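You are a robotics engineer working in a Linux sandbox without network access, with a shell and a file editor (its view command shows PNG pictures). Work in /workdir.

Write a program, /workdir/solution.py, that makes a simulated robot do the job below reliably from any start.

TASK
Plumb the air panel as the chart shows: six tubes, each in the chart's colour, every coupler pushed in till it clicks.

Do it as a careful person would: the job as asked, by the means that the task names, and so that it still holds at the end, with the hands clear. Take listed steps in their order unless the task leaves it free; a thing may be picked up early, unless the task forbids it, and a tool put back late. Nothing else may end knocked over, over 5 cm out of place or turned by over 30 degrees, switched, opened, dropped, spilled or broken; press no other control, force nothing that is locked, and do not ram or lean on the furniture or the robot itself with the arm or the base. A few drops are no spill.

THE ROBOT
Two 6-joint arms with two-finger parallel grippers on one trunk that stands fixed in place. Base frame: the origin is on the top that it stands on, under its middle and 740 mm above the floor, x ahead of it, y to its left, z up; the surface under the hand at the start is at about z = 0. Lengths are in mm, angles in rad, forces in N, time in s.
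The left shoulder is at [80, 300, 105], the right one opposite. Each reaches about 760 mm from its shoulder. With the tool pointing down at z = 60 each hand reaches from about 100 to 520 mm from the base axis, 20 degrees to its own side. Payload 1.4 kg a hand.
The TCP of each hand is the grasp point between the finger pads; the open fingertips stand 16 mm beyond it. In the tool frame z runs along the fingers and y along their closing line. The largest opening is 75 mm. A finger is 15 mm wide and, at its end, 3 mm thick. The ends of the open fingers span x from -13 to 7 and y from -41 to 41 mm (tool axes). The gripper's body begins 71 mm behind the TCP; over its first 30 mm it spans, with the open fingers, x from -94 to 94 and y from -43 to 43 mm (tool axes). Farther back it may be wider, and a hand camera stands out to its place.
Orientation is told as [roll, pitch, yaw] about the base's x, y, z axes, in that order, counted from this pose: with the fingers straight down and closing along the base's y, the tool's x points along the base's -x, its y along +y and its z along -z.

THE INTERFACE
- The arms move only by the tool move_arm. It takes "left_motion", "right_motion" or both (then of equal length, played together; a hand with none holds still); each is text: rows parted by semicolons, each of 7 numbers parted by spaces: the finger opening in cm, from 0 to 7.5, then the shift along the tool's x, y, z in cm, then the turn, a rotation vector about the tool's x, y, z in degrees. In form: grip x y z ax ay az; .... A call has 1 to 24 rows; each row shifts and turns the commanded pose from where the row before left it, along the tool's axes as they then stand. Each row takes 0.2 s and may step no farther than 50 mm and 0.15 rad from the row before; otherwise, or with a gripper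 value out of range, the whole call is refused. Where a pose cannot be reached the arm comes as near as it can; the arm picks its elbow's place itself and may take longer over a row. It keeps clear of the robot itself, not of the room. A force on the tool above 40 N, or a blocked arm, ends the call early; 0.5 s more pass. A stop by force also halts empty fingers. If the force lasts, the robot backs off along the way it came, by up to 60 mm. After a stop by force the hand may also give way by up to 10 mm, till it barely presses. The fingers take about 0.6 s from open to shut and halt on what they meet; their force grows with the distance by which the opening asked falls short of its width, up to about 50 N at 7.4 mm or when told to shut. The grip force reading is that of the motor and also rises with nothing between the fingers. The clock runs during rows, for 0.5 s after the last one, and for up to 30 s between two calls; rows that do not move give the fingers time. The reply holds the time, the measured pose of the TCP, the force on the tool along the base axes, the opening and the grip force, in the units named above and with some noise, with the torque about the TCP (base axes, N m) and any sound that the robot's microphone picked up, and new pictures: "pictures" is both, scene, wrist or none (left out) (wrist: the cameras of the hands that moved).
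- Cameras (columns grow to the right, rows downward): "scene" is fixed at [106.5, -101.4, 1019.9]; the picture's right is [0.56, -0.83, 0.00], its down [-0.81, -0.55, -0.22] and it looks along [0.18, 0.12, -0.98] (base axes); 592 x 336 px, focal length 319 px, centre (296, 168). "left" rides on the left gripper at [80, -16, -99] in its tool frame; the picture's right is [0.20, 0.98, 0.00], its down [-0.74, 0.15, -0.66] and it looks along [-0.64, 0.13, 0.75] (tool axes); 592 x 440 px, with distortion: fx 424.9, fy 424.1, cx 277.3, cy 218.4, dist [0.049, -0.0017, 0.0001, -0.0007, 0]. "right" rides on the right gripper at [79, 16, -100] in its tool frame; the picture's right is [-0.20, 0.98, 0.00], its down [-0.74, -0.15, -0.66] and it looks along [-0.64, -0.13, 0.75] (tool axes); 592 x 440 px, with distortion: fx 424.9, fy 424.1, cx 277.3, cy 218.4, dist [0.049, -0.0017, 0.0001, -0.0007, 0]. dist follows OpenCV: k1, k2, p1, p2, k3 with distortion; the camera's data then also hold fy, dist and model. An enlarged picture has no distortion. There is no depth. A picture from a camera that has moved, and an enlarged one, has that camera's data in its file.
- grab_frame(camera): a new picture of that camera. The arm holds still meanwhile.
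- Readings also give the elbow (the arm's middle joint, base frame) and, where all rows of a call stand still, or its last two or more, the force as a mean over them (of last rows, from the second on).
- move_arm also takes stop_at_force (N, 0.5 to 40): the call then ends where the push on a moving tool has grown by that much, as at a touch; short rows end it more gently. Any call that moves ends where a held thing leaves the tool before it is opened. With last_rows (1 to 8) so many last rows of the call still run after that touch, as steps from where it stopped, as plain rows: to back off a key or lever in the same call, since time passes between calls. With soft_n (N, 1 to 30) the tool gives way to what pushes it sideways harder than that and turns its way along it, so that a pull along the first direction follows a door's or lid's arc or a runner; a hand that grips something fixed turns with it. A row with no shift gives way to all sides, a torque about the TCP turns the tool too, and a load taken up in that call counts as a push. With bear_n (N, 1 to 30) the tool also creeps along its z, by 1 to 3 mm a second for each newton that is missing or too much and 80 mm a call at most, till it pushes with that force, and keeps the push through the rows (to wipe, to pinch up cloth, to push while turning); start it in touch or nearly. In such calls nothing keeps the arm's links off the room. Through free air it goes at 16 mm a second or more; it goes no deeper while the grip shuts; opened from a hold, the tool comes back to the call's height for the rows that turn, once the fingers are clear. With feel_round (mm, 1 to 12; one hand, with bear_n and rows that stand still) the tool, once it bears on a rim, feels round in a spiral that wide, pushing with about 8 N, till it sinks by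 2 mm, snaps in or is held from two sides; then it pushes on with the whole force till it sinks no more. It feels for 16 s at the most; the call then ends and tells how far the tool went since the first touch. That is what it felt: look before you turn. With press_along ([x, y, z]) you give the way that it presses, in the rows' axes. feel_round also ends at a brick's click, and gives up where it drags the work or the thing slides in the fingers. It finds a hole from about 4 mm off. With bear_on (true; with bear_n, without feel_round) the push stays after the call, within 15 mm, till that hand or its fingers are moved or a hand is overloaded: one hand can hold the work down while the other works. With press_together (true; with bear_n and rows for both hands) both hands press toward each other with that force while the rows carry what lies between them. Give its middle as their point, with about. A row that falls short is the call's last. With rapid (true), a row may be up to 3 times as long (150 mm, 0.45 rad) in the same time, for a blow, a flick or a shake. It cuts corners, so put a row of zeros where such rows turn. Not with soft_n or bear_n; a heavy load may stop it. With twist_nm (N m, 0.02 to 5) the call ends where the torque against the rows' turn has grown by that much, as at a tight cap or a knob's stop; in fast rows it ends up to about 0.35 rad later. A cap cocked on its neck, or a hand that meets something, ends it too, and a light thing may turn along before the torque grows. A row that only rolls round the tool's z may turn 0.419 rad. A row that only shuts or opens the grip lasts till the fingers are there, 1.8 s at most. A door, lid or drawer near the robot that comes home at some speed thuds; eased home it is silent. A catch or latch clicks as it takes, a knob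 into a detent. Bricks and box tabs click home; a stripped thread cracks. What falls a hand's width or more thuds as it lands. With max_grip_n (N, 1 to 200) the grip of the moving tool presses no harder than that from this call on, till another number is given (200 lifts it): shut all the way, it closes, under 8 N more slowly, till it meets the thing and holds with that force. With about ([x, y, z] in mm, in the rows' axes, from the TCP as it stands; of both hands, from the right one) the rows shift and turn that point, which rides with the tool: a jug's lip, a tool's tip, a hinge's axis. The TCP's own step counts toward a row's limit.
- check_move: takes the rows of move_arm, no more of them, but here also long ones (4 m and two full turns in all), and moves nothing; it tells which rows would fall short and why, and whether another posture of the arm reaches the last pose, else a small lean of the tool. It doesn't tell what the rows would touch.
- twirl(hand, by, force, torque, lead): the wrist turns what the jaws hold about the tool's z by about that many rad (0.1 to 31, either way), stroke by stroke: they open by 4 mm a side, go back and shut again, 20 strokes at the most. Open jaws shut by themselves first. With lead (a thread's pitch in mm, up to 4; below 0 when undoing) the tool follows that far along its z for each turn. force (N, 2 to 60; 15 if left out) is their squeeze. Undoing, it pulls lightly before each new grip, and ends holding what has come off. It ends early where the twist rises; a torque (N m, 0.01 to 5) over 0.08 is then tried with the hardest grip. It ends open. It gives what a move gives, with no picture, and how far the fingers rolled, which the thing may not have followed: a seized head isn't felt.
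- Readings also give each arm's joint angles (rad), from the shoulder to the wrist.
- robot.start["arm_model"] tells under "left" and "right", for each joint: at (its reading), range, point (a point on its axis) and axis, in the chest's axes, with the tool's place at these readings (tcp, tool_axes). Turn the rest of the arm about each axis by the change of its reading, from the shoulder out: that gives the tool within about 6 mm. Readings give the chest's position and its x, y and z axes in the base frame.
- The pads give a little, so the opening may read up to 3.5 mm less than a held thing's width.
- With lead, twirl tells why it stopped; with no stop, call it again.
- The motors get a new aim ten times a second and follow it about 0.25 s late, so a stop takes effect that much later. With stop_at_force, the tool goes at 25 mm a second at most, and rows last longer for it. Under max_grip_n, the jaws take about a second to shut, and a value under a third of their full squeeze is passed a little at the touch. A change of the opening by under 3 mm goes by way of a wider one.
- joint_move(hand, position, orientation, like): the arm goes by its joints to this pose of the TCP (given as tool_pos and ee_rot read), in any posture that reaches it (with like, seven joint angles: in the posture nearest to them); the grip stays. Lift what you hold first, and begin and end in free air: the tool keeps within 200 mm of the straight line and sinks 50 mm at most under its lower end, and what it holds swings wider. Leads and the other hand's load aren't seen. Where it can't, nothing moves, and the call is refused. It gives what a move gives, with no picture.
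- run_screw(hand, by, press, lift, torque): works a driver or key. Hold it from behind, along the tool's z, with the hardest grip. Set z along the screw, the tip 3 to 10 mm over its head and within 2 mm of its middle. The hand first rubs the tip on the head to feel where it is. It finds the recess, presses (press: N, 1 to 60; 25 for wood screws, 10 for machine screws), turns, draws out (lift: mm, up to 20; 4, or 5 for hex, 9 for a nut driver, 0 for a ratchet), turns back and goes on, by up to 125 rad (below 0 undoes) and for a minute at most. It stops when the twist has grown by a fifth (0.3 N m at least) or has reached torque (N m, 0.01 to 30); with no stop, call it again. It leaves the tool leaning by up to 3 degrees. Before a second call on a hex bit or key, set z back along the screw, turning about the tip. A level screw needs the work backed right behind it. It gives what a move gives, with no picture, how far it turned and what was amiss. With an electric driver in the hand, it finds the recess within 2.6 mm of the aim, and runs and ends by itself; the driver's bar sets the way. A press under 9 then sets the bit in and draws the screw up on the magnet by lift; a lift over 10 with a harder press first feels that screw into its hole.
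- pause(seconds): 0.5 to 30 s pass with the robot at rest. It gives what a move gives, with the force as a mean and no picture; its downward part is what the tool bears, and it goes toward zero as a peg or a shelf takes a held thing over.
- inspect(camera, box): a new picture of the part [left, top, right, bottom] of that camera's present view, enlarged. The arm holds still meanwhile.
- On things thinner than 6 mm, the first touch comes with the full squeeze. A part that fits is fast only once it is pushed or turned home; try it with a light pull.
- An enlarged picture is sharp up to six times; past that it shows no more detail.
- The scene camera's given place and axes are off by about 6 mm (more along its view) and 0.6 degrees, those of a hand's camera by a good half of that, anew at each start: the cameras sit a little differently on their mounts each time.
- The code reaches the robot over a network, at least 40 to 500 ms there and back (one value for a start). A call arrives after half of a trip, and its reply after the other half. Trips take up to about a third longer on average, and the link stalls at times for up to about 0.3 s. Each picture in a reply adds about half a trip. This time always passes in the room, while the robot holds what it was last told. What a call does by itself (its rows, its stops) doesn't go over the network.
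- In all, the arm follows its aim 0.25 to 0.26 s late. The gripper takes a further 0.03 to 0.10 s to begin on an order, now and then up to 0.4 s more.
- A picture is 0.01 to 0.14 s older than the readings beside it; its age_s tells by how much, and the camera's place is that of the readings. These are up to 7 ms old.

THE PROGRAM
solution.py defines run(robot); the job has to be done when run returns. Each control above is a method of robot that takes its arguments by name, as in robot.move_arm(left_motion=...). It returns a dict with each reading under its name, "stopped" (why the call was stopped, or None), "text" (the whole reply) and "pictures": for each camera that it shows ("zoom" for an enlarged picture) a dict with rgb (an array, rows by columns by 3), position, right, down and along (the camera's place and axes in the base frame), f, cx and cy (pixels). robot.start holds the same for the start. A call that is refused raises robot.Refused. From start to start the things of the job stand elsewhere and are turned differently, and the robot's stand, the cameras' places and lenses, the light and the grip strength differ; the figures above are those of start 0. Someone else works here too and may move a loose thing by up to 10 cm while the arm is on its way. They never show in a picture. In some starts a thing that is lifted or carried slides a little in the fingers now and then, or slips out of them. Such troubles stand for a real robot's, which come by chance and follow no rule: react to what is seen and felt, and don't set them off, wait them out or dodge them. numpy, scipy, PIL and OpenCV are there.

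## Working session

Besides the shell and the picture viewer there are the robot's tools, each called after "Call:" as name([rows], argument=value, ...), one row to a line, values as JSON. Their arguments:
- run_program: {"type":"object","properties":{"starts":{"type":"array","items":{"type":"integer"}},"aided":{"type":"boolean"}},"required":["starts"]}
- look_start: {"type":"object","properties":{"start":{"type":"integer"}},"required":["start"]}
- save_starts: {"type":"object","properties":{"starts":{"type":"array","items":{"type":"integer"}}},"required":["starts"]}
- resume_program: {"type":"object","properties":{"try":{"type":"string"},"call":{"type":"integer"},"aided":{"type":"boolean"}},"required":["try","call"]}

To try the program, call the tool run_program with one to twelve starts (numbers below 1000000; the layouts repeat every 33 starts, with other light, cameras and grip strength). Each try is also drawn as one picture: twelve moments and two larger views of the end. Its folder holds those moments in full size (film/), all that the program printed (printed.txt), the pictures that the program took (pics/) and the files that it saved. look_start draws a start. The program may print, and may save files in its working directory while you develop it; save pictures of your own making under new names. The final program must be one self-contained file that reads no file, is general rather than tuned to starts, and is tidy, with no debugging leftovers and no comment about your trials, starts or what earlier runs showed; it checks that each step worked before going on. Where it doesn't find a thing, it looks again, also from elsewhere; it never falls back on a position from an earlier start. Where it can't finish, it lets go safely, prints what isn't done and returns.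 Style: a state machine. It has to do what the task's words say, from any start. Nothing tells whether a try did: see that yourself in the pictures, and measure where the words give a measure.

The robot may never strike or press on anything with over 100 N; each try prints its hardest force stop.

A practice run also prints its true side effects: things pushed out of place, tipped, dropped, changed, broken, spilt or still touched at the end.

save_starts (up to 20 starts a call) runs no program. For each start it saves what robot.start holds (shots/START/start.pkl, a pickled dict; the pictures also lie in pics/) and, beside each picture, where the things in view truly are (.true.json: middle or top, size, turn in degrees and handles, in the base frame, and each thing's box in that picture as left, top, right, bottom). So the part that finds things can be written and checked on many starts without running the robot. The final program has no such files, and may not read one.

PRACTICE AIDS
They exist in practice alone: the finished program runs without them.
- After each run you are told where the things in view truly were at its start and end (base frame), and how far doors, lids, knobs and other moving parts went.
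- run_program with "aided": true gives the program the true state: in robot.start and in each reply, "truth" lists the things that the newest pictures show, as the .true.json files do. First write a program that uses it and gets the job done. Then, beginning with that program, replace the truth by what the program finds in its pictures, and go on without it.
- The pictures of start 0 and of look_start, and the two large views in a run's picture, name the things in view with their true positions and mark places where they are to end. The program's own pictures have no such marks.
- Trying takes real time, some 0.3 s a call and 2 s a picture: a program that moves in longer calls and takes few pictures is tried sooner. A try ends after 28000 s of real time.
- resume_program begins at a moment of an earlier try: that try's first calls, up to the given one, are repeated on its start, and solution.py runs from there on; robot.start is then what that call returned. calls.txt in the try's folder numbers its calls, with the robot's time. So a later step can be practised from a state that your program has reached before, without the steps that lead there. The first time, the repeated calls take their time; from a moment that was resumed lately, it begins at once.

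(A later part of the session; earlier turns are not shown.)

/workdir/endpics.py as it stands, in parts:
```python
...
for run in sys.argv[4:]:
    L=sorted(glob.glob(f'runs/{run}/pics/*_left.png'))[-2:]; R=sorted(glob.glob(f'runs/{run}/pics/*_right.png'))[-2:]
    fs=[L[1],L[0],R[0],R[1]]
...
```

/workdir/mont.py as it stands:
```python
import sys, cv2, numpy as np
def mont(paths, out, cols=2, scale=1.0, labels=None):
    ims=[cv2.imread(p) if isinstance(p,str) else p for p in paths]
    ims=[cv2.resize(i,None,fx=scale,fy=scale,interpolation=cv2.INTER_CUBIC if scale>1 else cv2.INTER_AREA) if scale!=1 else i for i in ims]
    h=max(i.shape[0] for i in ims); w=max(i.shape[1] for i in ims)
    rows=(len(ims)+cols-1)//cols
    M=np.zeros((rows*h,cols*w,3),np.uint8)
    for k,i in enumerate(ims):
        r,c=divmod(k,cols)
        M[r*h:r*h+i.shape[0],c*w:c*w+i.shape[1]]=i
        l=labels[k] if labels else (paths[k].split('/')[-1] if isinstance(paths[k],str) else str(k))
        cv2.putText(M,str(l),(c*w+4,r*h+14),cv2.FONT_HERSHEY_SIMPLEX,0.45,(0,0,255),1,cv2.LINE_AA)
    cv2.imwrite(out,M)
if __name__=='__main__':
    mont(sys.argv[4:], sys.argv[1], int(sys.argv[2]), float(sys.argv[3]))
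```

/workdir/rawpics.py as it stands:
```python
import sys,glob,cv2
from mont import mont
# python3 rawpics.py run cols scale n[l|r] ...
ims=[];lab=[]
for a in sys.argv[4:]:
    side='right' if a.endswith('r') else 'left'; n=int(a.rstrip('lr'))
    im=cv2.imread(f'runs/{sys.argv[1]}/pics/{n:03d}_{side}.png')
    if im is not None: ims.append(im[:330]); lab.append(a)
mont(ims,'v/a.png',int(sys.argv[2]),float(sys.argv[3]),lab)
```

Call:
resume_program(try="063_start1052", call=183, aided=true)

```text
start 1052: the program ran to its end; ended at 368 s after 13 calls; force stops 0; side effects: ap yellow4 tube a is still touched; picture: runs/064_start1052/film.png
truly, at the start (base frame, mm): black air tube middle [188.0, 189.0, 5.0]; black coupler middle [277.0, 267.0, 8.0], turned -62.0 degrees; black coupler middle [297.0, 172.0, 7.0], turned -78.0 degrees; blue air tube middle [291.0, 252.0, 4.0]; blue coupler middle [398.0, 230.0, 7.0], turned -119.0 degrees; blue coupler middle [366.0, 174.0, 7.0], turned -117.0 degrees; yellow air tube middle [262.0, 112.0, 4.0]; yellow coupler middle [377.0, 109.0, 7.0], turned -119.0 degrees; yellow coupler middle [345.0, 54.0, 7.0], turned -119.0 degrees; blue air tube middle [266.0, -42.0, 4.0]; blue coupler middle [374.0, -24.0, 7.0], turned -97.0 degrees; blue coupler middle [366.0, -87.0, 7.0], turned -97.0 degrees; yellow air tube middle [221.0, -210.0, 4.0]; yellow coupler middle [326.0, -182.0, 7.0], turned -92.0 degrees; yellow coupler middle [324.0, -246.0, 7.0], turned -92.0 degrees; black air tube middle [282.0, -398.0, 4.0]
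truly, at the end (base frame, mm): black air tube middle [345.0, 182.0, 32.0]; black coupler middle [435.0, 299.0, 40.0], turned -88.0 degrees; black coupler middle [435.0, 90.0, 40.0], turned -90.0 degrees; blue air tube middle [342.0, 148.0, 24.0]; blue coupler middle [435.0, 220.0, 40.0], turned -90.0 degrees; blue coupler middle [435.0, 50.0, 40.0], turned -90.0 degrees; yellow air tube middle [339.0, 79.0, 21.0]; yellow coupler middle [435.0, 170.0, 40.0], turned -90.0 degrees; yellow coupler middle [435.0, 10.0, 40.0], turned -90.0 degrees; blue air tube middle [351.0, -90.0, 25.0]; blue coupler middle [435.0, -30.0, 40.0], turned -90.0 degrees; blue coupler middle [434.0, -190.0, 40.0], turned -91.0 degrees; yellow air tube middle [331.0, -159.0, 22.0]; yellow coupler middle [417.0, -71.0, 41.0], turned -90.0 degrees; yellow coupler middle [435.0, -240.0, 40.0], turned -90.0 degrees; black air tube middle [344.0, -215.0, 28.0]
seen 354 [428.04041311 -69.87858371  40.        ]
look heard None stopped None gap 0.0 F [-2.5, -2.2, -0.4] p [391.6, -68.5, 101.6] [('yellow coupler', None), ('yellow coupler', None), ('yellow coupler', None), ('yellow coupler', None)]
seen 344 [428.76054624 -70.58014806  40.        ]
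look heard None stopped None gap 0.0 F [0.2, -0.1, 0.5] p [391.4, -69.4, 99.7] [('yellow coupler', None), ('yellow coupler', None), ('yellow coupler', None), ('yellow coupler', None)]
grasp heard None stopped None gap 13.0 F [0.4, 0.2, 0.6] p [410.2, -69.3, 49.7] [('yellow coupler', None), ('yellow coupler', None), ('yellow coupler', None), ('yellow coupler', None)]
pull 2 heard None stopped None gap 13.0 F [1.2, 0.6, 1.1] p [409.7, -68.8, 49.8] [('yellow coupler', None), ('yellow coupler', None), ('yellow coupler', None), ('yellow coupler', None)]
pull 4 heard None stopped None gap 13.0 F [3.4, 0.5, 0.7] p [409.3, -68.5, 49.7] [('yellow coupler', None), ('yellow coupler', None), ('yellow coupler', None), ('yellow coupler', None)]
pull 6 heard None stopped None gap 13.0 F [2.9, 1.8, 0.1] p [409.2, -68.3, 49.6] [('yellow coupler', None), ('yellow coupler', None), ('yellow coupler', None), ('yellow coupler', None)]
pull 8 heard None stopped None gap 13.0 F [5.8, 1.0, -2.5] p [409.0, -68.3, 49.8] [('yellow coupler', None), ('yellow coupler', None), ('yellow coupler', None), ('yellow coupler', None)]
pull 10 heard None stopped None gap 13.0 F [5.3, 1.6, -0.4] p [408.7, -67.9, 49.5] [('yellow coupler', None), ('yellow coupler', None), ('yellow coupler', None), ('yellow coupler', None)]
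pull 13 heard None stopped None gap 12.8 F [7.3, 0.8, -2.2] p [408.2, -67.5, 50.0] [('yellow coupler', None), ('yellow coupler', None), ('yellow coupler', None), ('yellow coupler', None)]
pull 16 heard None stopped None gap 12.8 F [7.2, 0.1, -2.3] p [406.9, -67.4, 50.0] [('yellow coupler', None), ('yellow coupler', None), ('yellow coupler', None), ('yellow coupler', None)]
pull 20 heard pop stopped None gap 12.8 F [0.3, 0.4, -1.1] p [394.2, -69.3, 50.8] [('yellow coupler', None), ('yellow coupler', None), ('yellow coupler', None), ('yellow coupler', None)]
```

```bash
cd /workdir && cp plumb.py solution.py && ls runs/063_start1185/pics | grep png | sed 's/.png//; s/_left/l/; s/_right/r/' | tr '\n' ' ' && echo && awk '{printf "%s:%s%s%s ", $1,$2,($4=="check_move"?"c":""),$5}' runs/063_start1185/calls.txt; grep -v -E 'move_arm$|check_move$' runs/063_start1185/calls.txt
```

```text
000l 000r 000_scene 001l 001r 002l 002r 003l 003r 004l 004r 006l 006r 007l 007r 008l 008r 010l 010r 014r 019r 025r 028r 033r 041l 046l 052l 055l 060l 068r 075r 083r 085r 090r 098l 105l 113l 115l 122l 122r 123l 123r 124l 124r 127l 133l 139l 142l 148l 154l 157l 159l 160l 160r 161l 161r 162l 162r 165r 169r 175r 177r 182r 189l 191l 193l 199l 223l 223r 224l 224r 
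1:1.6 2:3.5 3:4.8 4:6.1 5:8.1 6:9.6 7:11.2 8:13.5 9:23.6 10:23.7c 11:24.7 12:25.1c 13:26.3 14:28.7 15:31.0 16:32.3 17:34.9 18:39.5 19:39.7c 20:41.0 21:41.5c 22:43.0 23:43.4c 24:44.6 25:47.0 26:49.6 27:51.4 28:54.0 29:58.4 30:60.6 31:60.8c 32:62.8 33:63.3c 34:64.5 35:67.0 36:69.0 37:70.4 38:73.0 39:77.4 40:77.6c 41:79.1 42:79.5c 43:80.9 44:81.4c 45:82.7 46:85.3 47:87.5 48:89.1 49:91.5 50:95.8 51:98.4 52:98.5c 53:99.9 54:100.3c 55:100.5c 56:102.1 57:104.5 58:105.7 59:108.1 60:109.3 61:110.1 62:112.7 63:117.1 64:117.3c 65:118.9 66:119.4c 67:121.2 68:121.7c 69:122.9 70:125.8 71:128.4 72:129.9 73:130.7 74:133.4 75:137.8 76:139.4 77:139.5c 78:141.3 79:141.7c 80:141.8c 81:143.3 82:145.6 83:146.6 84:148.8 85:150.1 86:150.9 87:153.4 88:157.8 89:157.9c 90:159.8 91:160.9c 92:162.9 93:163.4c 94:163.5c 95:165.0 96:166.6 97:169.4 98:172.5 99:174.6 100:176.8 101:177.6c 102:179.2 103:179.6c 104:179.7c 105:181.3 106:183.8 107:185.0 108:187.7 109:188.9 110:191.4 111:195.6 112:195.7c 113:197.7 114:198.1c 115:199.9 116:200.4c 117:200.5c 118:202.1 119:204.5 120:205.7 121:208.1 122:209.5 123:212.1 124:216.9 125:217.1c 126:219.6 127:220.3c 128:221.3 129:221.8c 130:223.0 131:226.2 132:228.8 133:231.3 134:231.9c 135:233.3 136:233.8c 137:235.0 138:237.5 139:240.3 140:241.6 141:244.3 142:248.8 143:248.9c 144:250.7 145:251.5c 146:253.7 147:254.1c 148:255.3 149:257.7 150:261.3 151:262.6 152:265.3 153:269.9 154:271.5 155:271.6c 156:274.0 157:275.0c 158:276.0 159:277.1c 160:278.3 161:279.5c 162:279.7c 163:281.7 164:284.2 165:285.6 166:288.9 167:290.2 168:292.9 169:294.3 170:296.1 171:298.1 172:301.3 173:302.1 174:304.9 175:306.4 176:308.1 177:310.0 178:313.0 179:313.8 180:316.4 181:317.8 182:319.6 183:323.6 184:324.4 185:327.0 186:331.4 187:333.3 188:334.8 189:337.8 
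```

```bash
cd /workdir && python3 rawpics.py 063_start1185 4 0.54 98 105 113 115 122 123 124 127 133 139 142 148 154 157 159 160 161 162 189 191 193 199 223 224
```

```text
(no output)
```

View /workdir/v/a.png

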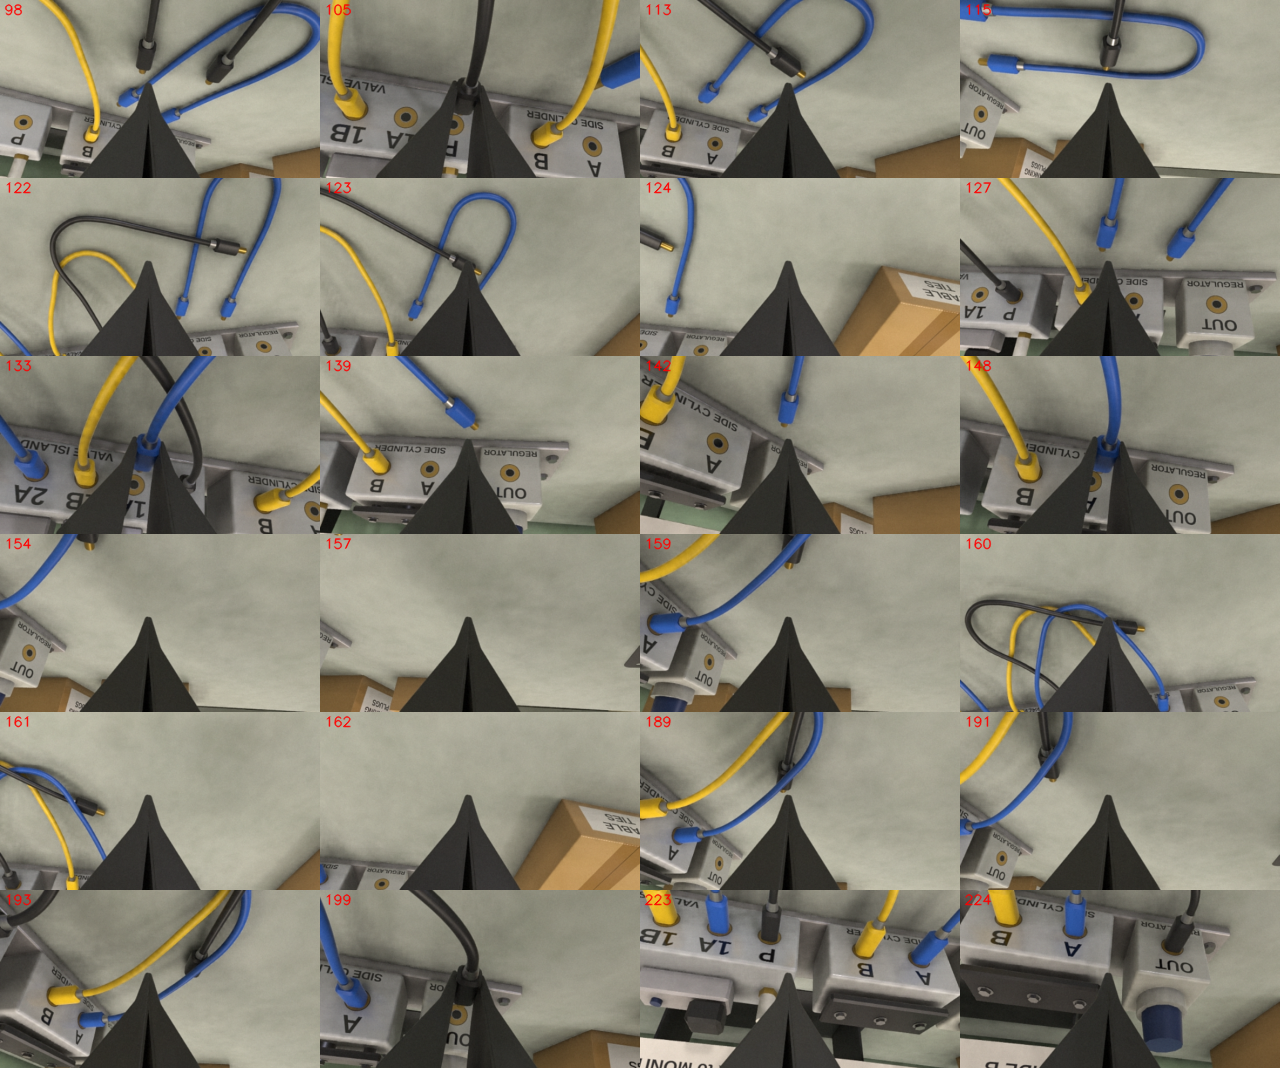

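Call:
run_program(starts=[1200,1201,1202,1203,1204,1205,1206,1207,1208,1209,1210])

```text
start 1200: the program ran to its end; ended at 295 s after 151 calls; force stops 0; side effects: none; picture: runs/065_start1200/film.png
truly, at the start (base frame, mm): black air tube middle [261.0, 385.0, 4.0]; black coupler middle [369.0, 369.0, 7.0], turned -116.0 degrees; black coupler middle [341.0, 311.0, 7.0], turned -116.0 degrees; blue air tube middle [248.0, 190.0, 4.0]; blue coupler middle [352.0, 223.0, 7.0], turned -89.0 degrees; blue coupler middle [353.0, 159.0, 7.0], turned -89.0 degrees; yellow air tube middle [229.0, 104.0, 4.0]; yellow coupler middle [338.0, 94.0, 7.0], turned -112.0 degrees; yellow coupler middle [314.0, 35.0, 7.0], turned -112.0 degrees; blue air tube middle [247.0, -6.0, 4.0]; blue coupler middle [356.0, -18.0, 7.0], turned -114.0 degrees; blue coupler middle [330.0, -77.0, 7.0], turned -114.0 degrees; yellow air tube middle [279.0, -126.0, 4.0]; yellow coupler middle [388.0, -122.0, 7.0], turned -105.0 degrees; yellow coupler middle [371.0, -183.0, 7.0], turned -105.0 degrees; black air tube middle [182.0, -356.0, 4.0]
truly, at the end (base frame, mm): black air tube middle [344.0, 195.0, 27.0]; black coupler middle [435.0, 300.0, 40.0], turned -90.0 degrees; black coupler middle [435.0, 90.0, 40.0], turned -90.0 degrees; blue air tube middle [338.0, 135.0, 23.0]; blue coupler middle [435.0, 220.0, 40.0], turned -90.0 degrees; blue coupler middle [435.0, 50.0, 40.0], turned -90.0 degrees; yellow air tube middle [338.0, 89.0, 22.0]; yellow coupler middle [435.0, 170.0, 40.0], turned -90.0 degrees; yellow coupler middle [435.0, 10.0, 40.0], turned -90.0 degrees; blue air tube middle [339.0, -124.0, 24.0]; blue coupler middle [435.0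, -30.0, 40.0], turned -90.0 degrees; blue coupler middle [435.0, -190.0, 40.0], turned -89.0 degrees; yellow air tube middle [341.0, -145.0, 23.0]; yellow coupler middle [435.0, -70.0, 40.0], turned -90.0 degrees; yellow coupler middle [435.0, -240.0, 40.0], turned -90.0 degrees; black air tube middle [344.0, -215.0, 28.0]

start 1201: the program ran to its end; ended at 328 s after 157 calls; force stops 0; side effects: none; picture: runs/065_start1201/film.png
truly, at the start (base frame, mm): black air tube middle [288.0, 256.0, 6.0]; black coupler middle [371.0, 326.0, 7.0], turned -68.0 degrees; black coupler middle [397.0, 268.0, 7.0], turned -66.0 degrees; blue air tube middle [263.0, 230.0, 5.0]; blue coupler middle [371.0, 215.0, 8.0], turned -114.0 degrees; blue coupler middle [344.0, 158.0, 7.0], turned -113.0 degrees; yellow air tube middle [275.0, 35.0, 4.0]; yellow coupler middle [366.0, 95.0, 7.0], turned -74.0 degrees; yellow coupler middle [384.0, 33.0, 7.0], turned -74.0 degrees; blue air tube middle [254.0, -107.0, 4.0]; blue coupler middle [355.0, -66.0, 7.0], turned -85.0 degrees; blue coupler middle [360.0, -130.0, 7.0], turned -85.0 degrees; yellow air tube middle [283.0, -229.0, 4.0]; yellow coupler middle [379.0, -176.0, 7.0], turned -78.0 degrees; yellow coupler middle [392.0, -239.0, 7.0], turned -78.0 degrees; black air tube middle [282.0, -380.0, 4.0]
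truly, at the end (base frame, mm): black air tube middle [350.0, 192.0, 33.0]; black coupler middle [435.0, 300.0, 40.0], turned -90.0 degrees; black coupler middle [435.0, 90.0, 40.0], turned -91.0 degrees; blue air tube middle [348.0, 128.0, 26.0]; blue coupler middle [435.0, 220.0, 40.0], turned -89.0 degrees; blue coupler middle [435.0, 50.0, 40.0], turned -90.0 degrees; yellow air tube middle [339.0, 83.0, 21.0]; yellow coupler middle [435.0, 170.0, 40.0], turned -90.0 degrees; yellow coupler middle [435.0, 10.0, 40.0], turned -90.0 degrees; blue air tube middle [337.0, -111.0, 23.0]; blue coupler middle [435.0, -30.0, 40.0], turned -90.0 degrees; blue coupler middle [435.0, -190.0, 40.0], turned -90.0 degrees; yellow air tube middle [339.0, -154.0, 21.0]; yellow coupler middle [435.0, -70.0, 40.0], turned -90.0 degrees; yellow coupler middle [435.0, -240.0, 40.0], turned -90.0 degrees; black air tube middle [344.0, -214.0, 27.0]

start 1202: the program ran to its end; ended at 257 s after 142 calls; force stops 0; side effects: none; picture: runs/065_start1202/film.png
truly, at the start (base frame, mm): black air tube middle [244.0, 358.0, 4.0]; black coupler middle [352.0, 344.0, 7.0], turned -115.0 degrees; black coupler middle [326.0, 285.0, 7.0], turned -115.0 degrees; blue air tube middle [192.0, 143.0, 4.0]; blue coupler middle [292.0, 186.0, 7.0], turned -84.0 degrees; blue coupler middle [299.0, 123.0, 7.0], turned -84.0 degrees; yellow air tube middle [302.0, 82.0, 4.0]; yellow coupler middle [402.0, 133.0, 7.0], turned -87.0 degrees; yellow coupler middle [406.0, 69.0, 7.0], turned -87.0 degrees; blue air tube middle [261.0, -66.0, 4.0]; blue coupler middle [366.0, -36.0, 7.0], turned -91.0 degrees; blue coupler middle [365.0, -100.0, 7.0], turned -91.0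 degrees; yellow air tube middle [238.0, -253.0, 4.0]; black air tube middle [294.0, -256.0, 11.0]; black coupler middle [399.0, -277.0, 7.0], turned -118.0 degrees; black coupler middle [369.0, -334.0, 7.0], turned -118.0 degrees
truly, at the end (base frame, mm): black air tube middle [344.0, 195.0, 27.0]; black coupler middle [435.0, 300.0, 40.0], turned -90.0 degrees; blue air tube middle [338.0, 135.0, 24.0]; blue coupler middle [435.0, 220.0, 40.0], turned -90.0 degrees; yellow air tube middle [338.0, 83.0, 21.0]; yellow coupler middle [435.0, 170.0, 40.0], turned -90.0 degrees; blue air tube middle [338.0, -110.0, 21.0]; blue coupler middle [435.0, -30.0, 40.0], turned -90.0 degrees; blue coupler middle [435.0, -190.0, 40.0], turned -90.0 degrees; yellow air tube middle [338.0, -155.0, 23.0]; yellow coupler middle [435.0, -240.0, 40.0], turned -90.0 degrees; black air tube middle [344.0, -214.0, 29.0]; black coupler middle [435.0, -320.0, 40.0], turned -90.0 degrees; cable tie carton middle [380.0, 570.0, 33.0], turned -94.0 degrees; thread tape carton middle [380.0, -590.0, 38.0], turned -85.0 degrees

start 1203: the program ran to its end; ended at 309 s after 147 calls; force stops 0; side effects: none; picture: runs/065_start1203/film.png
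truly, at the start (base frame, mm): black air tube middle [180.0, 414.0, 4.0]; black coupler middle [288.0, 397.0, 7.0], turned -116.0 degrees; black coupler middle [259.0, 340.0, 7.0], turned -116.0 degrees; blue air tube middle [251.0, 261.0, 4.0]; blue coupler middle [349.0, 308.0, 7.0], turned -81.0 degrees; blue coupler middle [359.0, 245.0, 7.0], turned -81.0 degrees; yellow air tube middle [267.0, 171.0, 4.0]; yellow coupler middle [375.0, 189.0, 7.0], turned -97.0 degrees; yellow coupler middle [366.0, 126.0, 7.0], turned -97.0 degrees; blue air tube middle [293.0, 63.0, 4.0]; blue coupler middle [402.0, 56.0, 7.0], turned -111.0 degrees; blue coupler middle [379.0, -4.0, 7.0], turned -111.0 degrees; yellow air tube middle [240.0, -54.0, 4.0]; yellow coupler middle [347.0, -78.0, 7.0], turned -120.0 degrees; yellow coupler middle [315.0, -134.0, 7.0], turned -120.0 degrees; black air tube middle [261.0, -213.0, 4.0]
truly, at the end (base frame, mm): black air tube middle [344.0, 294.0, 28.0]; black coupler middle [435.0, 400.0, 40.0], turned -90.0 degrees; black coupler middle [435.0, 190.0, 40.0], turned -90.0 degrees; blue air tube middle [339.0, 234.0, 21.0]; blue coupler middle [435.0, 320.0, 40.0], turned -90.0 degrees; blue coupler middle [435.0, 150.0, 40.0], turned -90.0 degrees; yellow air tube middle [337.0, 190.0, 23.0]; yellow coupler middle [435.0, 270.0, 40.0], turned -90.0 degrees; yellow coupler middle [435.0, 110.0, 40.0], turned -90.0 degrees; blue air tube middle [338.0, -9.0, 21.0]; blue coupler middle [435.0, 70.0, 40.0], turned -90.0 degrees; blue coupler middle [435.0, -90.0, 40.0], turned -90.0 degrees; yellow air tube middle [338.0, -54.0, 23.0]; yellow coupler middle [435.0, 30.0, 40.0], turned -90.0 degrees; yellow coupler middle [435.0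, -140.0, 40.0], turned -90.0 degrees; black air tube middle [344.0, -115.0, 26.0]

start 1204: the program ran to its end; ended at 268 s after 153 calls; force stops 0; side effects: none; picture: runs/065_start1204/film.png
truly, at the start (base frame, mm): black air tube middle [265.0, 269.0, 4.0]; black coupler middle [353.0, 333.0, 7.0], turned -71.0 degrees; black coupler middle [374.0, 272.0, 7.0], turned -71.0 degrees; blue air tube middle [183.0, 120.0, 4.0]; blue coupler middle [273.0, 181.0, 7.0], turned -73.0 degrees; blue coupler middle [292.0, 120.0, 7.0], turned -73.0 degrees; yellow air tube middle [259.0, 65.0, 4.0]; yellow coupler middle [366.0, 103.0, 7.0], turned -98.0 degrees; yellow coupler middle [358.0, 40.0, 7.0], turned -98.0 degrees; blue air tube middle [247.0, -115.0, 4.0]; blue coupler middle [340.0, -57.0, 7.0], turned -75.0 degrees; blue coupler middle [356.0, -119.0, 7.0], turned -75.0 degrees; yellow air tube middle [237.0, -220.0, 4.0]; yellow coupler middle [341.0, -189.0, 7.0], turned -90.0 degrees; yellow coupler middle [341.0, -253.0, 7.0], turned -90.0 degrees; black air tube middle [271.0, -294.0, 4.0]
truly, at the end (base frame, mm): black air tube middle [344.0, 195.0, 26.0]; black coupler middle [435.0, 300.0, 40.0], turned -90.0 degrees; black coupler middle [435.0, 90.0, 40.0], turned -90.0 degrees; blue air tube middle [339.0, 134.0, 23.0]; blue coupler middle [435.0, 220.0, 40.0], turned -89.0 degrees; blue coupler middle [435.0, 50.0, 40.0], turned -90.0 degrees; yellow air tube middle [339.0, 80.0, 21.0]; yellow coupler middle [435.0, 170.0, 40.0], turned -90.0 degrees; yellow coupler middle [435.0, 10.0, 40.0], turned -90.0 degrees; blue air tube middle [338.0, -110.0, 21.0]; blue coupler middle [435.0, -30.0, 40.0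], turned -90.0 degrees; blue coupler middle [435.0, -190.0, 40.0], turned -90.0 degrees; yellow air tube middle [339.0, -154.0, 23.0]; yellow coupler middle [435.0, -70.0, 40.0], turned -90.0 degrees; yellow coupler middle [435.0, -240.0, 40.0], turned -90.0 degrees; black air tube middle [345.0, -224.0, 27.0]

start 1205: the program ran to its end; ended at 271 s after 155 calls; force stops 0; side effects: none; picture: runs/065_start1205/film.png
truly, at the start (base frame, mm): black air tube middle [275.0, 234.0, 4.0]; black coupler middle [346.0, 316.0, 7.0], turned -57.0 degrees; black coupler middle [381.0, 263.0, 7.0], turned -59.0 degrees; blue air tube middle [224.0, 144.0, 6.0]; blue coupler middle [313.0, 195.0, 7.0], turned -80.0 degrees; blue coupler middle [337.0, 144.0, 7.0], turned -77.0 degrees; yellow air tube middle [298.0, 69.0, 4.0]; yellow coupler middle [405.0, 91.0, 7.0], turned -95.0 degrees; yellow coupler middle [399.0, 28.0, 7.0], turned -95.0 degrees; blue air tube middle [282.0, -102.0, 4.0]; blue coupler middle [387.0, -71.0, 7.0], turned -90.0 degrees; blue coupler middle [387.0, -135.0, 7.0], turned -90.0 degrees; yellow air tube middle [220.0, -129.0, 6.0]; yellow coupler middle [322.0, -89.0, 7.0], turned -86.0 degrees; yellow coupler middle [326.0, -153.0, 7.0], turned -87.0 degrees; black air tube middle [293.0, -288.0, 4.0]
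truly, at the end (base frame, mm): black air tube middle [344.0, 195.0, 27.0]; black coupler middle [435.0, 300.0, 40.0], turned -90.0 degrees; black coupler middle [435.0, 90.0, 40.0], turned -90.0 degrees; blue air tube middle [339.0, 135.0, 21.0]; blue coupler middle [435.0, 220.0, 40.0], turned -90.0 degrees; blue coupler middle [435.0, 50.0, 39.0], turned -90.0 degrees; yellow air tube middle [337.0, 91.0, 23.0]; yellow coupler middle [435.0, 170.0, 40.0], turned -90.0 degrees; yellow coupler middle [435.0, 10.0, 40.0], turned -90.0 degrees; blue air tube middle [342.0, -130.0, 23.0]; blue coupler middle [435.0, -30.0, 40.0], turned -89.0 degrees; blue coupler middle [435.0, -190.0, 40.0], turned -89.0 degrees; yellow air tube middle [338.0, -146.0, 23.0]; yellow coupler middle [435.0, -70.0, 40.0], turned -90.0 degrees; yellow coupler middle [431.0, -239.0, 40.0], turned -91.0 degrees; black air tube middle [344.0, -214.0, 28.0]

start 1206: the program ran to its end; ended at 289 s after 162 calls; force stops 0; side effects: none; picture: runs/065_start1206/film.png
truly, at the start (base frame, mm): black air tube middle [185.0, 249.0, 5.0]; black coupler middle [258.0, 331.0, 7.0], turned -59.0 degrees; black coupler middle [290.0, 275.0, 8.0], turned -58.0 degrees; blue air tube middle [237.0, 226.0, 6.0]; blue coupler middle [346.0, 218.0, 7.0], turned -111.0 degrees; blue coupler middle [322.0, 159.0, 7.0], turned -111.0 degrees; yellow air tube middle [282.0, 20.0, 4.0]; yellow coupler middle [370.0, 85.0, 7.0], turned -71.0 degrees; yellow coupler middle [391.0, 25.0, 7.0], turned -71.0 degrees; blue air tube middle [283.0, -100.0, 4.0]; blue coupler middle [373.0, -38.0, 7.0], turned -72.0 degrees; blue coupler middle [392.0, -99.0, 7.0], turned -72.0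 degrees; yellow air tube middle [215.0, -197.0, 4.0]; yellow coupler middle [310.0, -143.0, 7.0], turned -77.0 degrees; yellow coupler middle [324.0, -205.0, 7.0], turned -77.0 degrees; black air tube middle [190.0, -361.0, 4.0]
truly, at the end (base frame, mm): black air tube middle [344.0, 194.0, 24.0]; black coupler middle [435.0, 300.0, 40.0], turned -90.0 degrees; black coupler middle [434.0, 90.0, 39.0], turned -90.0 degrees; blue air tube middle [338.0, 136.0, 25.0]; blue coupler middle [435.0, 220.0, 40.0], turned -90.0 degrees; blue coupler middle [435.0, 50.0, 40.0], turned -90.0 degrees; yellow air tube middle [338.0, 91.0, 21.0]; yellow coupler middle [435.0, 170.0, 40.0], turned -90.0 degrees; yellow coupler middle [435.0, 10.0, 40.0], turned -90.0 degrees; blue air tube middle [337.0, -110.0, 23.0]; blue coupler middle [435.0, -30.0, 40.0], turned -90.0 degrees; blue coupler middle [435.0, -190.0, 40.0], turned -90.0 degrees; yellow air tube middle [339.0, -155.0, 21.0]; yellow coupler middle [434.0, -70.0, 40.0], turned -90.0 degrees; yellow coupler middle [435.0, -240.0, 40.0], turned -90.0 degrees; black air tube middle [344.0, -214.0, 27.0]

start 1207: the program ran to its end; ended at 308 s after 160 calls; force stops 0; side effects: none; picture: runs/065_start1207/film.png
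truly, at the start (base frame, mm): black air tube middle [241.0, 263.0, 5.0]; black coupler middle [316.0, 343.0, 7.0], turned -60.0 degrees; black coupler middle [346.0, 287.0, 7.0], turned -61.0 degrees; blue air tube middle [252.0, 205.0, 6.0]; blue coupler middle [356.0, 238.0, 8.0], turned -89.0 degrees; blue coupler middle [356.0, 175.0, 7.0], turned -89.0 degrees; yellow air tube middle [225.0, 53.0, 6.0]; yellow coupler middle [331.0, 77.0, 7.0], turned -95.0 degrees; yellow coupler middle [326.0, 13.0, 8.0], turned -94.0 degrees; blue air tube middle [303.0, -10.0, 4.0]; blue coupler middle [409.0, 18.0, 7.0], turned -92.0 degrees; blue coupler middle [406.0, -46.0, 7.0], turned -92.0 degrees; yellow air tube middle [274.0, -168.0, 4.0]; yellow coupler middle [380.0, -140.0, 7.0], turned -93.0 degrees; yellow coupler middle [377.0, -204.0, 7.0], turned -93.0 degrees; black air tube middle [297.0, -333.0, 4.0]
truly, at the end (base frame, mm): black air tube middle [346.0, 192.0, 37.0]; black coupler middle [435.0, 300.0, 40.0], turned -89.0 degrees; black coupler middle [435.0, 90.0, 40.0], turned -91.0 degrees; blue air tube middle [352.0, 129.0, 31.0]; blue coupler middle [435.0, 220.0, 40.0], turned -89.0 degrees; blue coupler middle [435.0, 50.0, 40.0], turned -90.0 degrees; yellow air tube middle [338.0, 91.0, 20.0]; yellow coupler middle [435.0, 170.0, 40.0], turned -90.0 degrees; yellow coupler middle [434.0, 10.0, 40.0], turned -90.0 degrees; blue air tube middle [337.0, -110.0, 23.0]; blue coupler middle [435.0, -30.0, 40.0], turned -90.0 degrees; blue coupler middle [435.0, -190.0, 40.0], turned -90.0 degrees; yellow air tube middle [339.0, -154.0, 22.0]; yellow coupler middle [435.0, -70.0, 40.0], turned -90.0 degrees; yellow coupler middle [435.0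, -240.0, 40.0], turned -90.0 degrees; black air tube middle [344.0, -214.0, 27.0]

start 1208: the program ran to its end; ended at 350 s after 179 calls; force stops 0; side effects: none; picture: runs/065_start1208/film.png
truly, at the start (base frame, mm): black air tube middle [249.0, 279.0, 4.0]; black coupler middle [356.0, 256.0, 7.0], turned -119.0 degrees; black coupler middle [325.0, 200.0, 7.0], turned -119.0 degrees; blue air tube middle [283.0, 112.0, 4.0]; blue coupler middle [390.0, 134.0, 7.0], turned -96.0 degrees; blue coupler middle [383.0, 70.0, 7.0], turned -96.0 degrees; yellow air tube middle [268.0, -19.0, 4.0]; yellow coupler middle [366.0, 28.0, 7.0], turned -81.0 degrees; yellow coupler middle [375.0, -35.0, 7.0], turned -81.0 degrees; blue air tube middle [229.0, -105.0, 4.0]; blue coupler middle [337.0, -88.0, 7.0], turned -98.0 degrees; blue coupler middle [328.0, -151.0, 7.0], turned -98.0 degrees; yellow air tube middle [242.0, -266.0, 4.0]; yellow coupler middle [339.0, -215.0, 7.0], turned -80.0 degrees; yellow coupler middle [351.0, -278.0, 7.0], turned -80.0 degrees; black air tube middle [271.0, -366.0, 4.0]
truly, at the end (base frame, mm): black air tube middle [344.0, 145.0, 27.0]; black coupler middle [435.0, 250.0, 40.0], turned -90.0 degrees; black coupler middle [435.0, 40.0, 40.0], turned -91.0 degrees; blue air tube middle [338.0, 85.0, 23.0]; blue coupler middle [435.0, 170.0, 40.0], turned -90.0 degrees; blue coupler middle [435.0, 0.0, 40.0], turned -90.0 degrees; yellow air tube middle [338.0, 39.0, 21.0]; yellow coupler middle [435.0, 120.0, 39.0], turned -90.0 degrees; yellow coupler middle [435.0, -40.0, 40.0], turned -90.0 degrees; blue air tube middle [337.0, -158.0, 23.0]; blue coupler middle [435.0, -80.0,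 40.0], turned -90.0 degrees; blue coupler middle [433.0, -240.0, 40.0], turned -91.0 degrees; yellow air tube middle [339.0, -206.0, 21.0]; yellow coupler middle [435.0, -120.0, 40.0], turned -90.0 degrees; yellow coupler middle [435.0, -290.0, 40.0], turned -90.0 degrees; black air tube middle [343.0, -264.0, 27.0]

start 1209: the program ran to its end; ended at 315 s after 181 calls; force stops 0; side effects: none; picture: runs/065_start1209/film.png
truly, at the start (base frame, mm): black air tube middle [187.0, 310.0, 4.0]; black coupler middle [293.0, 336.0, 7.0], turned -94.0 degrees; black coupler middle [289.0, 272.0, 7.0], turned -94.0 degrees; blue air tube middle [176.0, 120.0, 4.0]; blue coupler middle [266.0, 182.0, 7.0], turned -72.0 degrees; blue coupler middle [285.0, 121.0, 7.0], turned -72.0 degrees; yellow air tube middle [216.0, -16.0, 6.0]; yellow coupler middle [300.0, 61.0, 7.0], turned -60.0 degrees; yellow coupler middle [321.0, -6.0, 8.0], turned -66.0 degrees; blue air tube middle [273.0, -57.0, 4.0]; blue coupler middle [385.0, -60.0, 7.0], turned -108.0 degrees; blue coupler middle [358.0, -120.0, 7.0], turned -105.0 degrees; yellow air tube middle [265.0, -254.0, 4.0]; yellow coupler middle [344.0, -178.0, 7.0], turned -63.0 degrees; yellow coupler middle [373.0, -235.0, 7.0], turned -63.0 degrees; black air tube middle [298.0, -348.0, 4.0]
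truly, at the end (base frame, mm): black air tube middle [344.0, 195.0, 27.0]; black coupler middle [435.0, 300.0, 40.0], turned -90.0 degrees; black coupler middle [435.0, 90.0, 40.0], turned -90.0 degrees; blue air tube middle [339.0, 135.0, 23.0]; blue coupler middle [435.0, 220.0, 40.0], turned -90.0 degrees; blue coupler middle [435.0, 50.0, 40.0], turned -90.0 degrees; yellow air tube middle [337.0, 89.0, 21.0]; yellow coupler middle [434.0, 170.0, 40.0], turned -90.0 degrees; yellow coupler middle [435.0, 10.0, 40.0], turned -90.0 degrees; blue air tube middle [338.0, -110.0, 21.0]; blue coupler middle [435.0, -30.0, 40.0], turned -90.0 degrees; blue coupler middle [435.0, -190.0, 40.0], turned -90.0 degrees; yellow air tube middle [339.0, -155.0, 23.0]; yellow coupler middle [435.0, -70.0, 40.0], turned -90.0 degrees; yellow coupler middle [435.0, -240.0, 40.0], turned -90.0 degrees; black air tube middle [344.0, -215.0, 26.0]

start 1210: the program ran to its end; ended at 262 s after 142 calls; force stops 0; side effects: none; picture: runs/065_start1210/film.png
truly, at the start (base frame, mm): black air tube middle [233.0, 302.0, 4.0]; black coupler middle [342.0, 309.0, 7.0], turned -103.0 degrees; black coupler middle [327.0, 246.0, 7.0], turned -103.0 degrees; blue air tube middle [214.0, 102.0, 6.0]; blue coupler middle [274.0, 182.0, 7.0], turned -64.0 degrees; blue coupler middle [332.0, 128.0, 7.0], turned -63.0 degrees; yellow air tube middle [231.0, 74.0, 6.0]; yellow coupler middle [345.0, 51.0, 7.0], turned -112.0 degrees; yellow coupler middle [305.0, 11.0, 7.0], turned -107.0 degrees; blue air tube middle [267.0, -85.0, 4.0]; blue coupler middle [369.0, -46.0, 7.0], turned -86.0 degrees; blue coupler middle [373.0, -110.0, 7.0], turned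 -86.0 degrees; yellow air tube middle [150.0, -91.0, 5.0]; yellow coupler middle [258.0, -84.0, 8.0], turned -104.0 degrees; yellow coupler middle [245.0, -146.0, 7.0], turned -104.0 degrees; black air tube middle [276.0, -321.0, 4.0]
truly, at the end (base frame, mm): black air tube middle [344.0, 195.0, 27.0]; black coupler middle [435.0, 300.0, 40.0], turned -90.0 degrees; black coupler middle [435.0, 90.0, 40.0], turned -90.0 degrees; blue air tube middle [338.0, 135.0, 23.0]; blue coupler middle [435.0, 220.0, 40.0], turned -90.0 degrees; blue coupler middle [435.0, 50.0, 40.0], turned -90.0 degrees; yellow air tube middle [338.0, 90.0, 22.0]; yellow coupler middle [435.0, 170.0, 40.0], turned -90.0 degrees; yellow coupler middle [435.0, 10.0, 40.0], turned -90.0 degrees; blue air tube middle [338.0, -110.0, 21.0]; blue coupler middle [435.0, -30.0, 40.0], turned -90.0 degrees; blue coupler middle [435.0, -190.0, 40.0], turned -90.0 degrees; yellow air tube middle [339.0, -155.0, 23.0]; yellow coupler middle [435.0, -70.0, 40.0], turned -90.0 degrees; yellow coupler middle [435.0, -240.0, 40.0], turned -90.0 degrees; black air tube middle [344.0, -214.0, 26.0]
```

```bash
cd /workdir && for d in runs/065_*; do echo -n "$(wc -c < $d/printed.txt) "; done; echo; ls runs/065_start1205/pics | grep png | sed 's/.png//; s/_left/l/; s/_right/r/' | tr '\n' ' ' && echo && awk '{printf "%s:%s%s%s ", $1,$2,($4=="check_move"?"c":""),$5}' runs/065_start1205/calls.txt; python3 rawpics.py 065_start1205 4 0.54 $(ls runs/065_start1205/pics | grep right.png | sed 's/_right.png/r/; s/^0*//' | tail -n +9 | tr '\n' ' ')
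```

```text
0 0 0 0 0 0 0 0 0 0 0 
000l 000r 000_scene 001l 001r 002l 002r 003l 003r 005l 005r 006l 006r 007l 007r 008l 008r 011l 016l 023l 025l 030l 038r 043r 051r 057r 065l 067l 069l 078l 085l 088l 095l 103r 111r 121r 123r 128r 135l 139l 146l 149l 153l 160r 166r 173r 175r 179r 184l 184r 185l 185r 
1:1.6 2:3.6 3:5.1 4:6.4 5:8.3 6:9.9 7:11.6 8:16.6c 9:18.7 10:19.1c 11:20.4 12:22.8 13:25.1 14:26.6 15:29.3 16:33.7 17:33.9c 18:35.4 19:35.8c 20:37.0 21:37.6c 22:38.9 23:41.3 24:43.8 25:45.5 26:48.0 27:52.5 28:54.9 29:55.1c 30:56.9 31:57.3c 32:58.6 33:61.0 34:63.1 35:64.6 36:65.4 37:68.0 38:72.7 39:72.9c 40:74.1 41:74.7c 42:76.2 43:77.0 44:79.4 45:81.5 46:83.1 47:85.8 48:90.2 49:92.7 50:92.8c 51:94.5 52:94.9c 53:95.8 54:96.2c 55:97.4 56:98.9c 57:99.0c 58:100.7 59:101.5 60:104.0 61:105.2 62:107.3 63:108.6 64:111.1 65:112.3 66:116.4 67:116.5c 68:118.2 69:118.7c 70:120.6 71:121.2c 72:121.3c 73:123.0 74:125.8 75:127.0 76:129.9 77:131.3 78:132.2 79:134.8 80:139.3 81:141.0 82:141.1c 83:142.8 84:143.4c 85:143.6c 86:145.2 87:146.1 88:148.7 89:149.9 90:152.2 91:153.8 92:156.5 93:157.9 94:159.8 95:161.7 96:166.1 97:166.3c 98:167.9 99:168.5c 100:169.5 101:169.9c 102:171.2 103:173.7 104:175.7 105:177.1 106:179.6 107:183.8 108:186.1 109:186.2c 110:187.9 111:188.6c 112:189.8 113:192.3 114:195.2 115:196.5 116:197.4 117:199.8 118:204.3 119:204.4c 120:206.3 121:206.8c 122:208.2 123:208.7c 124:210.0 125:212.5 126:215.7 127:217.0 128:219.6 129:224.1 130:225.8 131:225.9c 132:227.3 133:227.8c 134:229.1 135:230.0 136:232.4 137:235.3 138:236.5 139:237.3 140:240.0 141:244.6 142:244.8c 143:246.6 144:247.6c 145:249.2 146:249.6c 147:250.9 148:253.4 149:256.7 150:257.9 151:260.6 152:265.1 153:267.1 154:268.7 155:271.3 
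```

View /workdir/v/a.png

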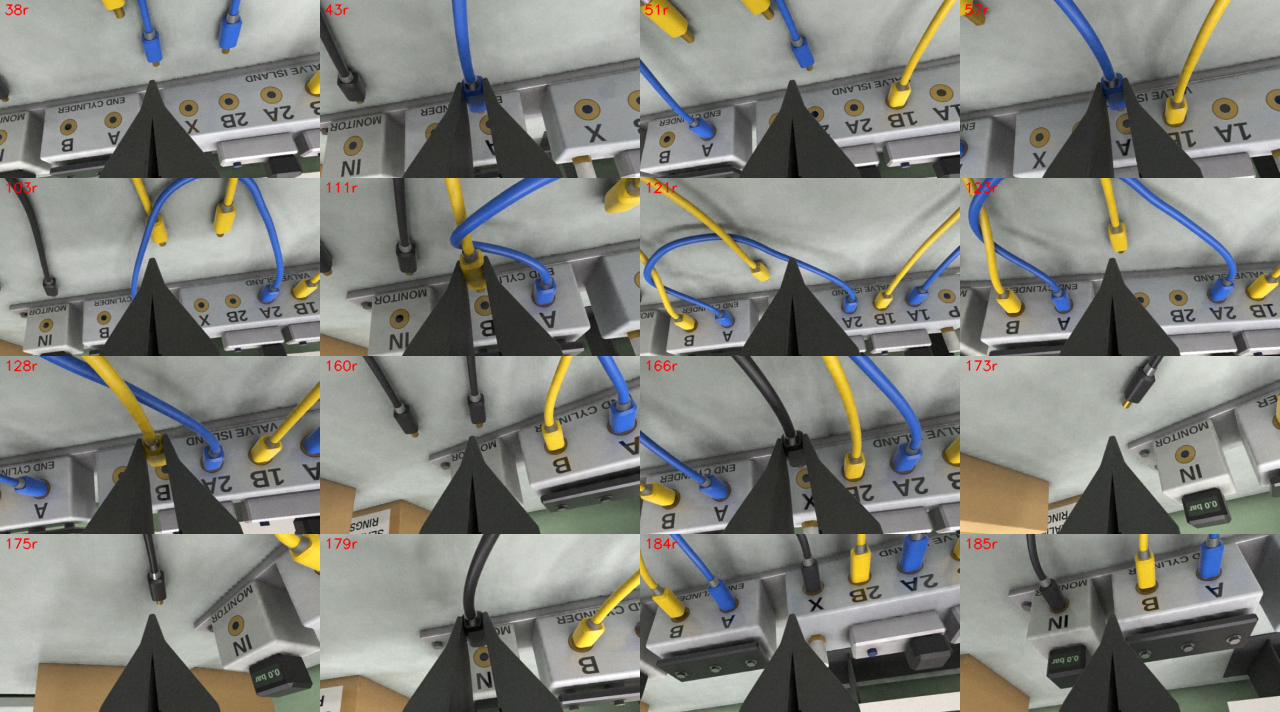

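```bash
cd /workdir && f=$(ls shots/*/pics/*.true.json | head -1); head -c 500 $f; cat > latchtest.py <<'EOF'
import numpy as np
from scipy.spatial.transform import Rotation

def run(robot):
    state = {'r': robot.start}
    def show(tag):
        r = state['r']
        ys = [{k: v for k, v in t.items() if k not in ('name', 'box', 'size', 'handles', 'size_mm')} for t in r.get('truth', []) if 'yellow coupler' in str(t)]
        ys = [list(y.values())[:3] for y in ys if '-23' in str(y) or '-24' in str(y)]
        print(tag, r.get('heard'), r.get('stopped'), 'gap', r['right_finger_gap'], 'F', r['right_wrist_force'], 'p', r['right_tool_pos'], 'pitch', r['right_ee_rot'][1], ys)
    def step(dx, dpitch=0.0):
        r = state['r']
        R = Rotation.from_euler('xyz', r['right_ee_rot']).as_matrix() @ np.diag([-1.0, 1, -1])
        d = R.T @ np.array([dx, 0, -0.2 * dx]) / 10
        w = R.T @ np.array([0, np.degrees(dpitch), 0])
        about = R.T @ np.array([28.0, 0, -12])
        kw = dict(about=[float(a) for a in about]) if dpitch else {}
        state['r'] = robot.move_arm(right_motion=f'0 {d[0]:.4f} {d[1]:.4f} {d[2]:.4f} {w[0]:.3f} {w[1]:.3f} {w[2]:.3f}; 0 0 0 0 0 0 0', pictures='wrist', **kw)
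        show(f'step {dx} {dpitch}')
    show('start')
    step(0)
    step(0, 0.07)
    step(0, 0.07)
    for _ in range(14):
        step(-5)
        if 'pop' in str(state['r'].get('heard')):
            break
    for _ in range(14):
        step(4)
        if 'snap' in str(state['r'].get('heard')):
            break
    step(4)
    step(4)
EOF
cp latchtest.py solution.py
```

```text
{"time_s": 0.0, "things": [{"name": "black air tube", "centre": [247.0, 371.0, 4.0], "corners": [[180.0, 369.0, 3.0], [318.0, 315.0, 7.0], [337.0, 376.0, 7.0], [195.0, 412.0, 3.0]], "top_z": 7.0}, {"name": "black coupler", "centre": [356.0, 369.0, 7.0], "size": [14.0, 14.0, 44.0], "yaw": -108.0, "tilt": 90, "foot_top_z": [0.0, 14.0], "box": [394, -17, 441, 20]}, {"name": "black coupler", "centre": [337.0, 308.0, 7.0], "size": [14.0, 14.0, 44.0], "yaw": -108.0, "tilt": 90, "foot_top_z": [0.0, 14.
```

Call:
resume_program(try="065_start1205", call=95, aided=true)

```text
start 1205: the program ran to its end; ended at 196 s after 31 calls; force stops 0; side effects: ap yellow4 tube b is still touched; picture: runs/066_start1205/film.png
truly, at the start (base frame, mm): black air tube middle [275.0, 234.0, 4.0]; black coupler middle [346.0, 316.0, 7.0], turned -57.0 degrees; black coupler middle [381.0, 263.0, 7.0], turned -59.0 degrees; blue air tube middle [224.0, 144.0, 6.0]; blue coupler middle [313.0, 195.0, 7.0], turned -80.0 degrees; blue coupler middle [337.0, 144.0, 7.0], turned -77.0 degrees; yellow air tube middle [298.0, 69.0, 4.0]; yellow coupler middle [405.0, 91.0, 7.0], turned -95.0 degrees; yellow coupler middle [399.0, 28.0, 7.0], turned -95.0 degrees; blue air tube middle [282.0, -102.0, 4.0]; blue coupler middle [387.0, -71.0, 7.0], turned -90.0 degrees; blue coupler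 middle [387.0, -135.0, 7.0], turned -90.0 degrees; yellow air tube middle [220.0, -129.0, 6.0]; yellow coupler middle [322.0, -89.0, 7.0], turned -86.0 degrees; yellow coupler middle [326.0, -153.0, 7.0], turned -87.0 degrees; black air tube middle [293.0, -288.0, 4.0]
truly, at the end (base frame, mm): black air tube middle [275.0, 234.0, 4.0]; black coupler middle [346.0, 316.0, 7.0], turned -57.0 degrees; black coupler middle [381.0, 263.0, 7.0], turned -59.0 degrees; blue air tube middle [339.0, 135.0, 21.0]; blue coupler middle [435.0, 220.0, 40.0], turned -90.0 degrees; blue coupler middle [435.0, 50.0, 39.0], turned -90.0 degrees; yellow air tube middle [337.0, 91.0, 23.0]; yellow coupler middle [435.0, 170.0, 40.0], turned -90.0 degrees; yellow coupler middle [435.0, 10.0, 40.0], turned -90.0 degrees; blue air tube middle [343.0, -134.0, 45.0]; blue coupler middle [435.0, -30.0, 40.0], turned -89.0 degrees; blue coupler middle [435.0, -190.0, 40.0], turned -89.0 degrees; yellow air tube middle [335.0, -164.0, 51.0]; yellow coupler middle [426.0, -111.0, 9.0], turned -91.0 degrees; yellow coupler middle [431.0, -240.0, 55.0], turned -90.0 degrees; black air tube middle [293.0, -288.0, 4.0]
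p -5 0.0 None None gap 12.7 F [-4.0, 0.3, -13.5] p [422.8, -240.6, 64.4] pitch -0.325 [[[428.0, -240.0, 48.0], -90.0, 68]]
step -5 0.0 None None gap 12.7 F [-2.8, -0.3, -14.0] p [422.6, -240.1, 65.1] pitch -0.346 [[[428.0, -240.0, 48.0], -90.0, 66]]
step -5 0.0 None None gap 12.7 F [-2.7, -0.3, -13.6] p [422.3, -240.1, 65.6] pitch -0.365 [[[428.0, -240.0, 49.0], -91.0, 65]]
step -5 0.0 pop None gap 12.7 F [-2.1, 0.2, -11.0] p [421.8, -239.8, 68.7] pitch -0.388 [[[428.0, -240.0, 51.0], -91.0, 59]]
step 4 0.0 None None gap 12.7 F [-7.5, -1.0, -10.6] p [422.2, -240.3, 68.7] pitch -0.378 [[[428.0, -240.0, 51.0], -91.0, 59]]
step 4 0.0 None None gap 12.7 F [-9.2, -1.6, -8.0] p [422.9, -240.8, 69.1] pitch -0.367 [[[428.0, -240.0, 52.0], -91.0, 58]]
step 4 0.0 None None gap 12.7 F [-9.7, -1.2, -6.9] p [423.4, -241.2, 69.3] pitch -0.351 [[[428.0, -240.0, 52.0], -91.0, 57]]
step 4 0.0 None None gap 12.7 F [-10.8, -1.6, -5.7] p [424.1, -241.6, 69.6] pitch -0.337 [[[428.0, -240.0, 52.0], -91.0, 56]]
step 4 0.0 None None gap 12.7 F [-11.5, -1.2, -3.7] p [424.6, -241.4, 69.9] pitch -0.323 [[[428.0, -240.0, 53.0], -91.0, 55]]
step 4 0.0 None None gap 12.7 F [-12.3, -0.8, -2.1] p [425.3, -241.3, 70.2] pitch -0.31 [[[428.0, -240.0, 53.0], -90.0, 54]]
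step 4 0.0 None None gap 12.7 F [-13.9, -0.9, 0.1] p [425.8, -241.6, 70.1] pitch -0.3 [[[429.0, -240.0, 53.0], -90.0, 54]]
step 4 0.0 None None gap 12.7 F [-14.1, -1.9, -0.3] p [426.4, -241.5, 70.5] pitch -0.288 [[[429.0, -240.0, 53.0], -90.0, 53]]
step 4 0.0 None None gap 12.7 F [-15.3, 0.4, 1.0] p [427.1, -241.7, 70.9] pitch -0.276 [[[429.0, -240.0, 53.0], -90.0, 52]]
step 4 0.0 None None gap 12.7 F [-16.5, -0.8, 2.1] p [427.6, -241.8, 70.9] pitch -0.26 [[[429.0, -240.0, 53.0], -90.0, 51]]
step 4 0.0 None None gap 12.7 F [-16.2, 0.1, 1.5] p [428.4, -241.8, 71.6] pitch -0.248 [[[430.0, -240.0, 54.0], -90.0, 50]]
step 4 0.0 None None gap 12.7 F [-18.7, -0.7, 2.2] p [429.1, -241.7, 71.8] pitch -0.232 [[[430.0, -240.0, 54.0], -90.0, 49]]
step 4 0.0 None None gap 12.7 F [-18.3, -1.5, 2.4] p [429.6, -241.6, 72.4] pitch -0.215 [[[430.0, -240.0, 54.0], -90.0, 48]]
step 4 0.0 None None gap 12.7 F [-19.1, -1.1, 2.1] p [430.3, -241.7, 72.8] pitch -0.202 [[[430.0, -240.0, 54.0], -90.0, 47]]
step 4 0.0 None None gap 12.7 F [-19.9, -0.7, 3.4] p [431.2, -241.6, 73.1] pitch -0.187 [[[430.0, -240.0, 54.0], -90.0, 46]]
step 4 0.0 None None gap 12.7 F [-20.6, 0.1, 2.1] p [431.8, -241.8, 73.4] pitch -0.173 [[[431.0, -240.0, 55.0], -90.0, 45]]
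```

```bash
cd /workdir && cp plumb.py solution.py
```

```text
(no output)
```

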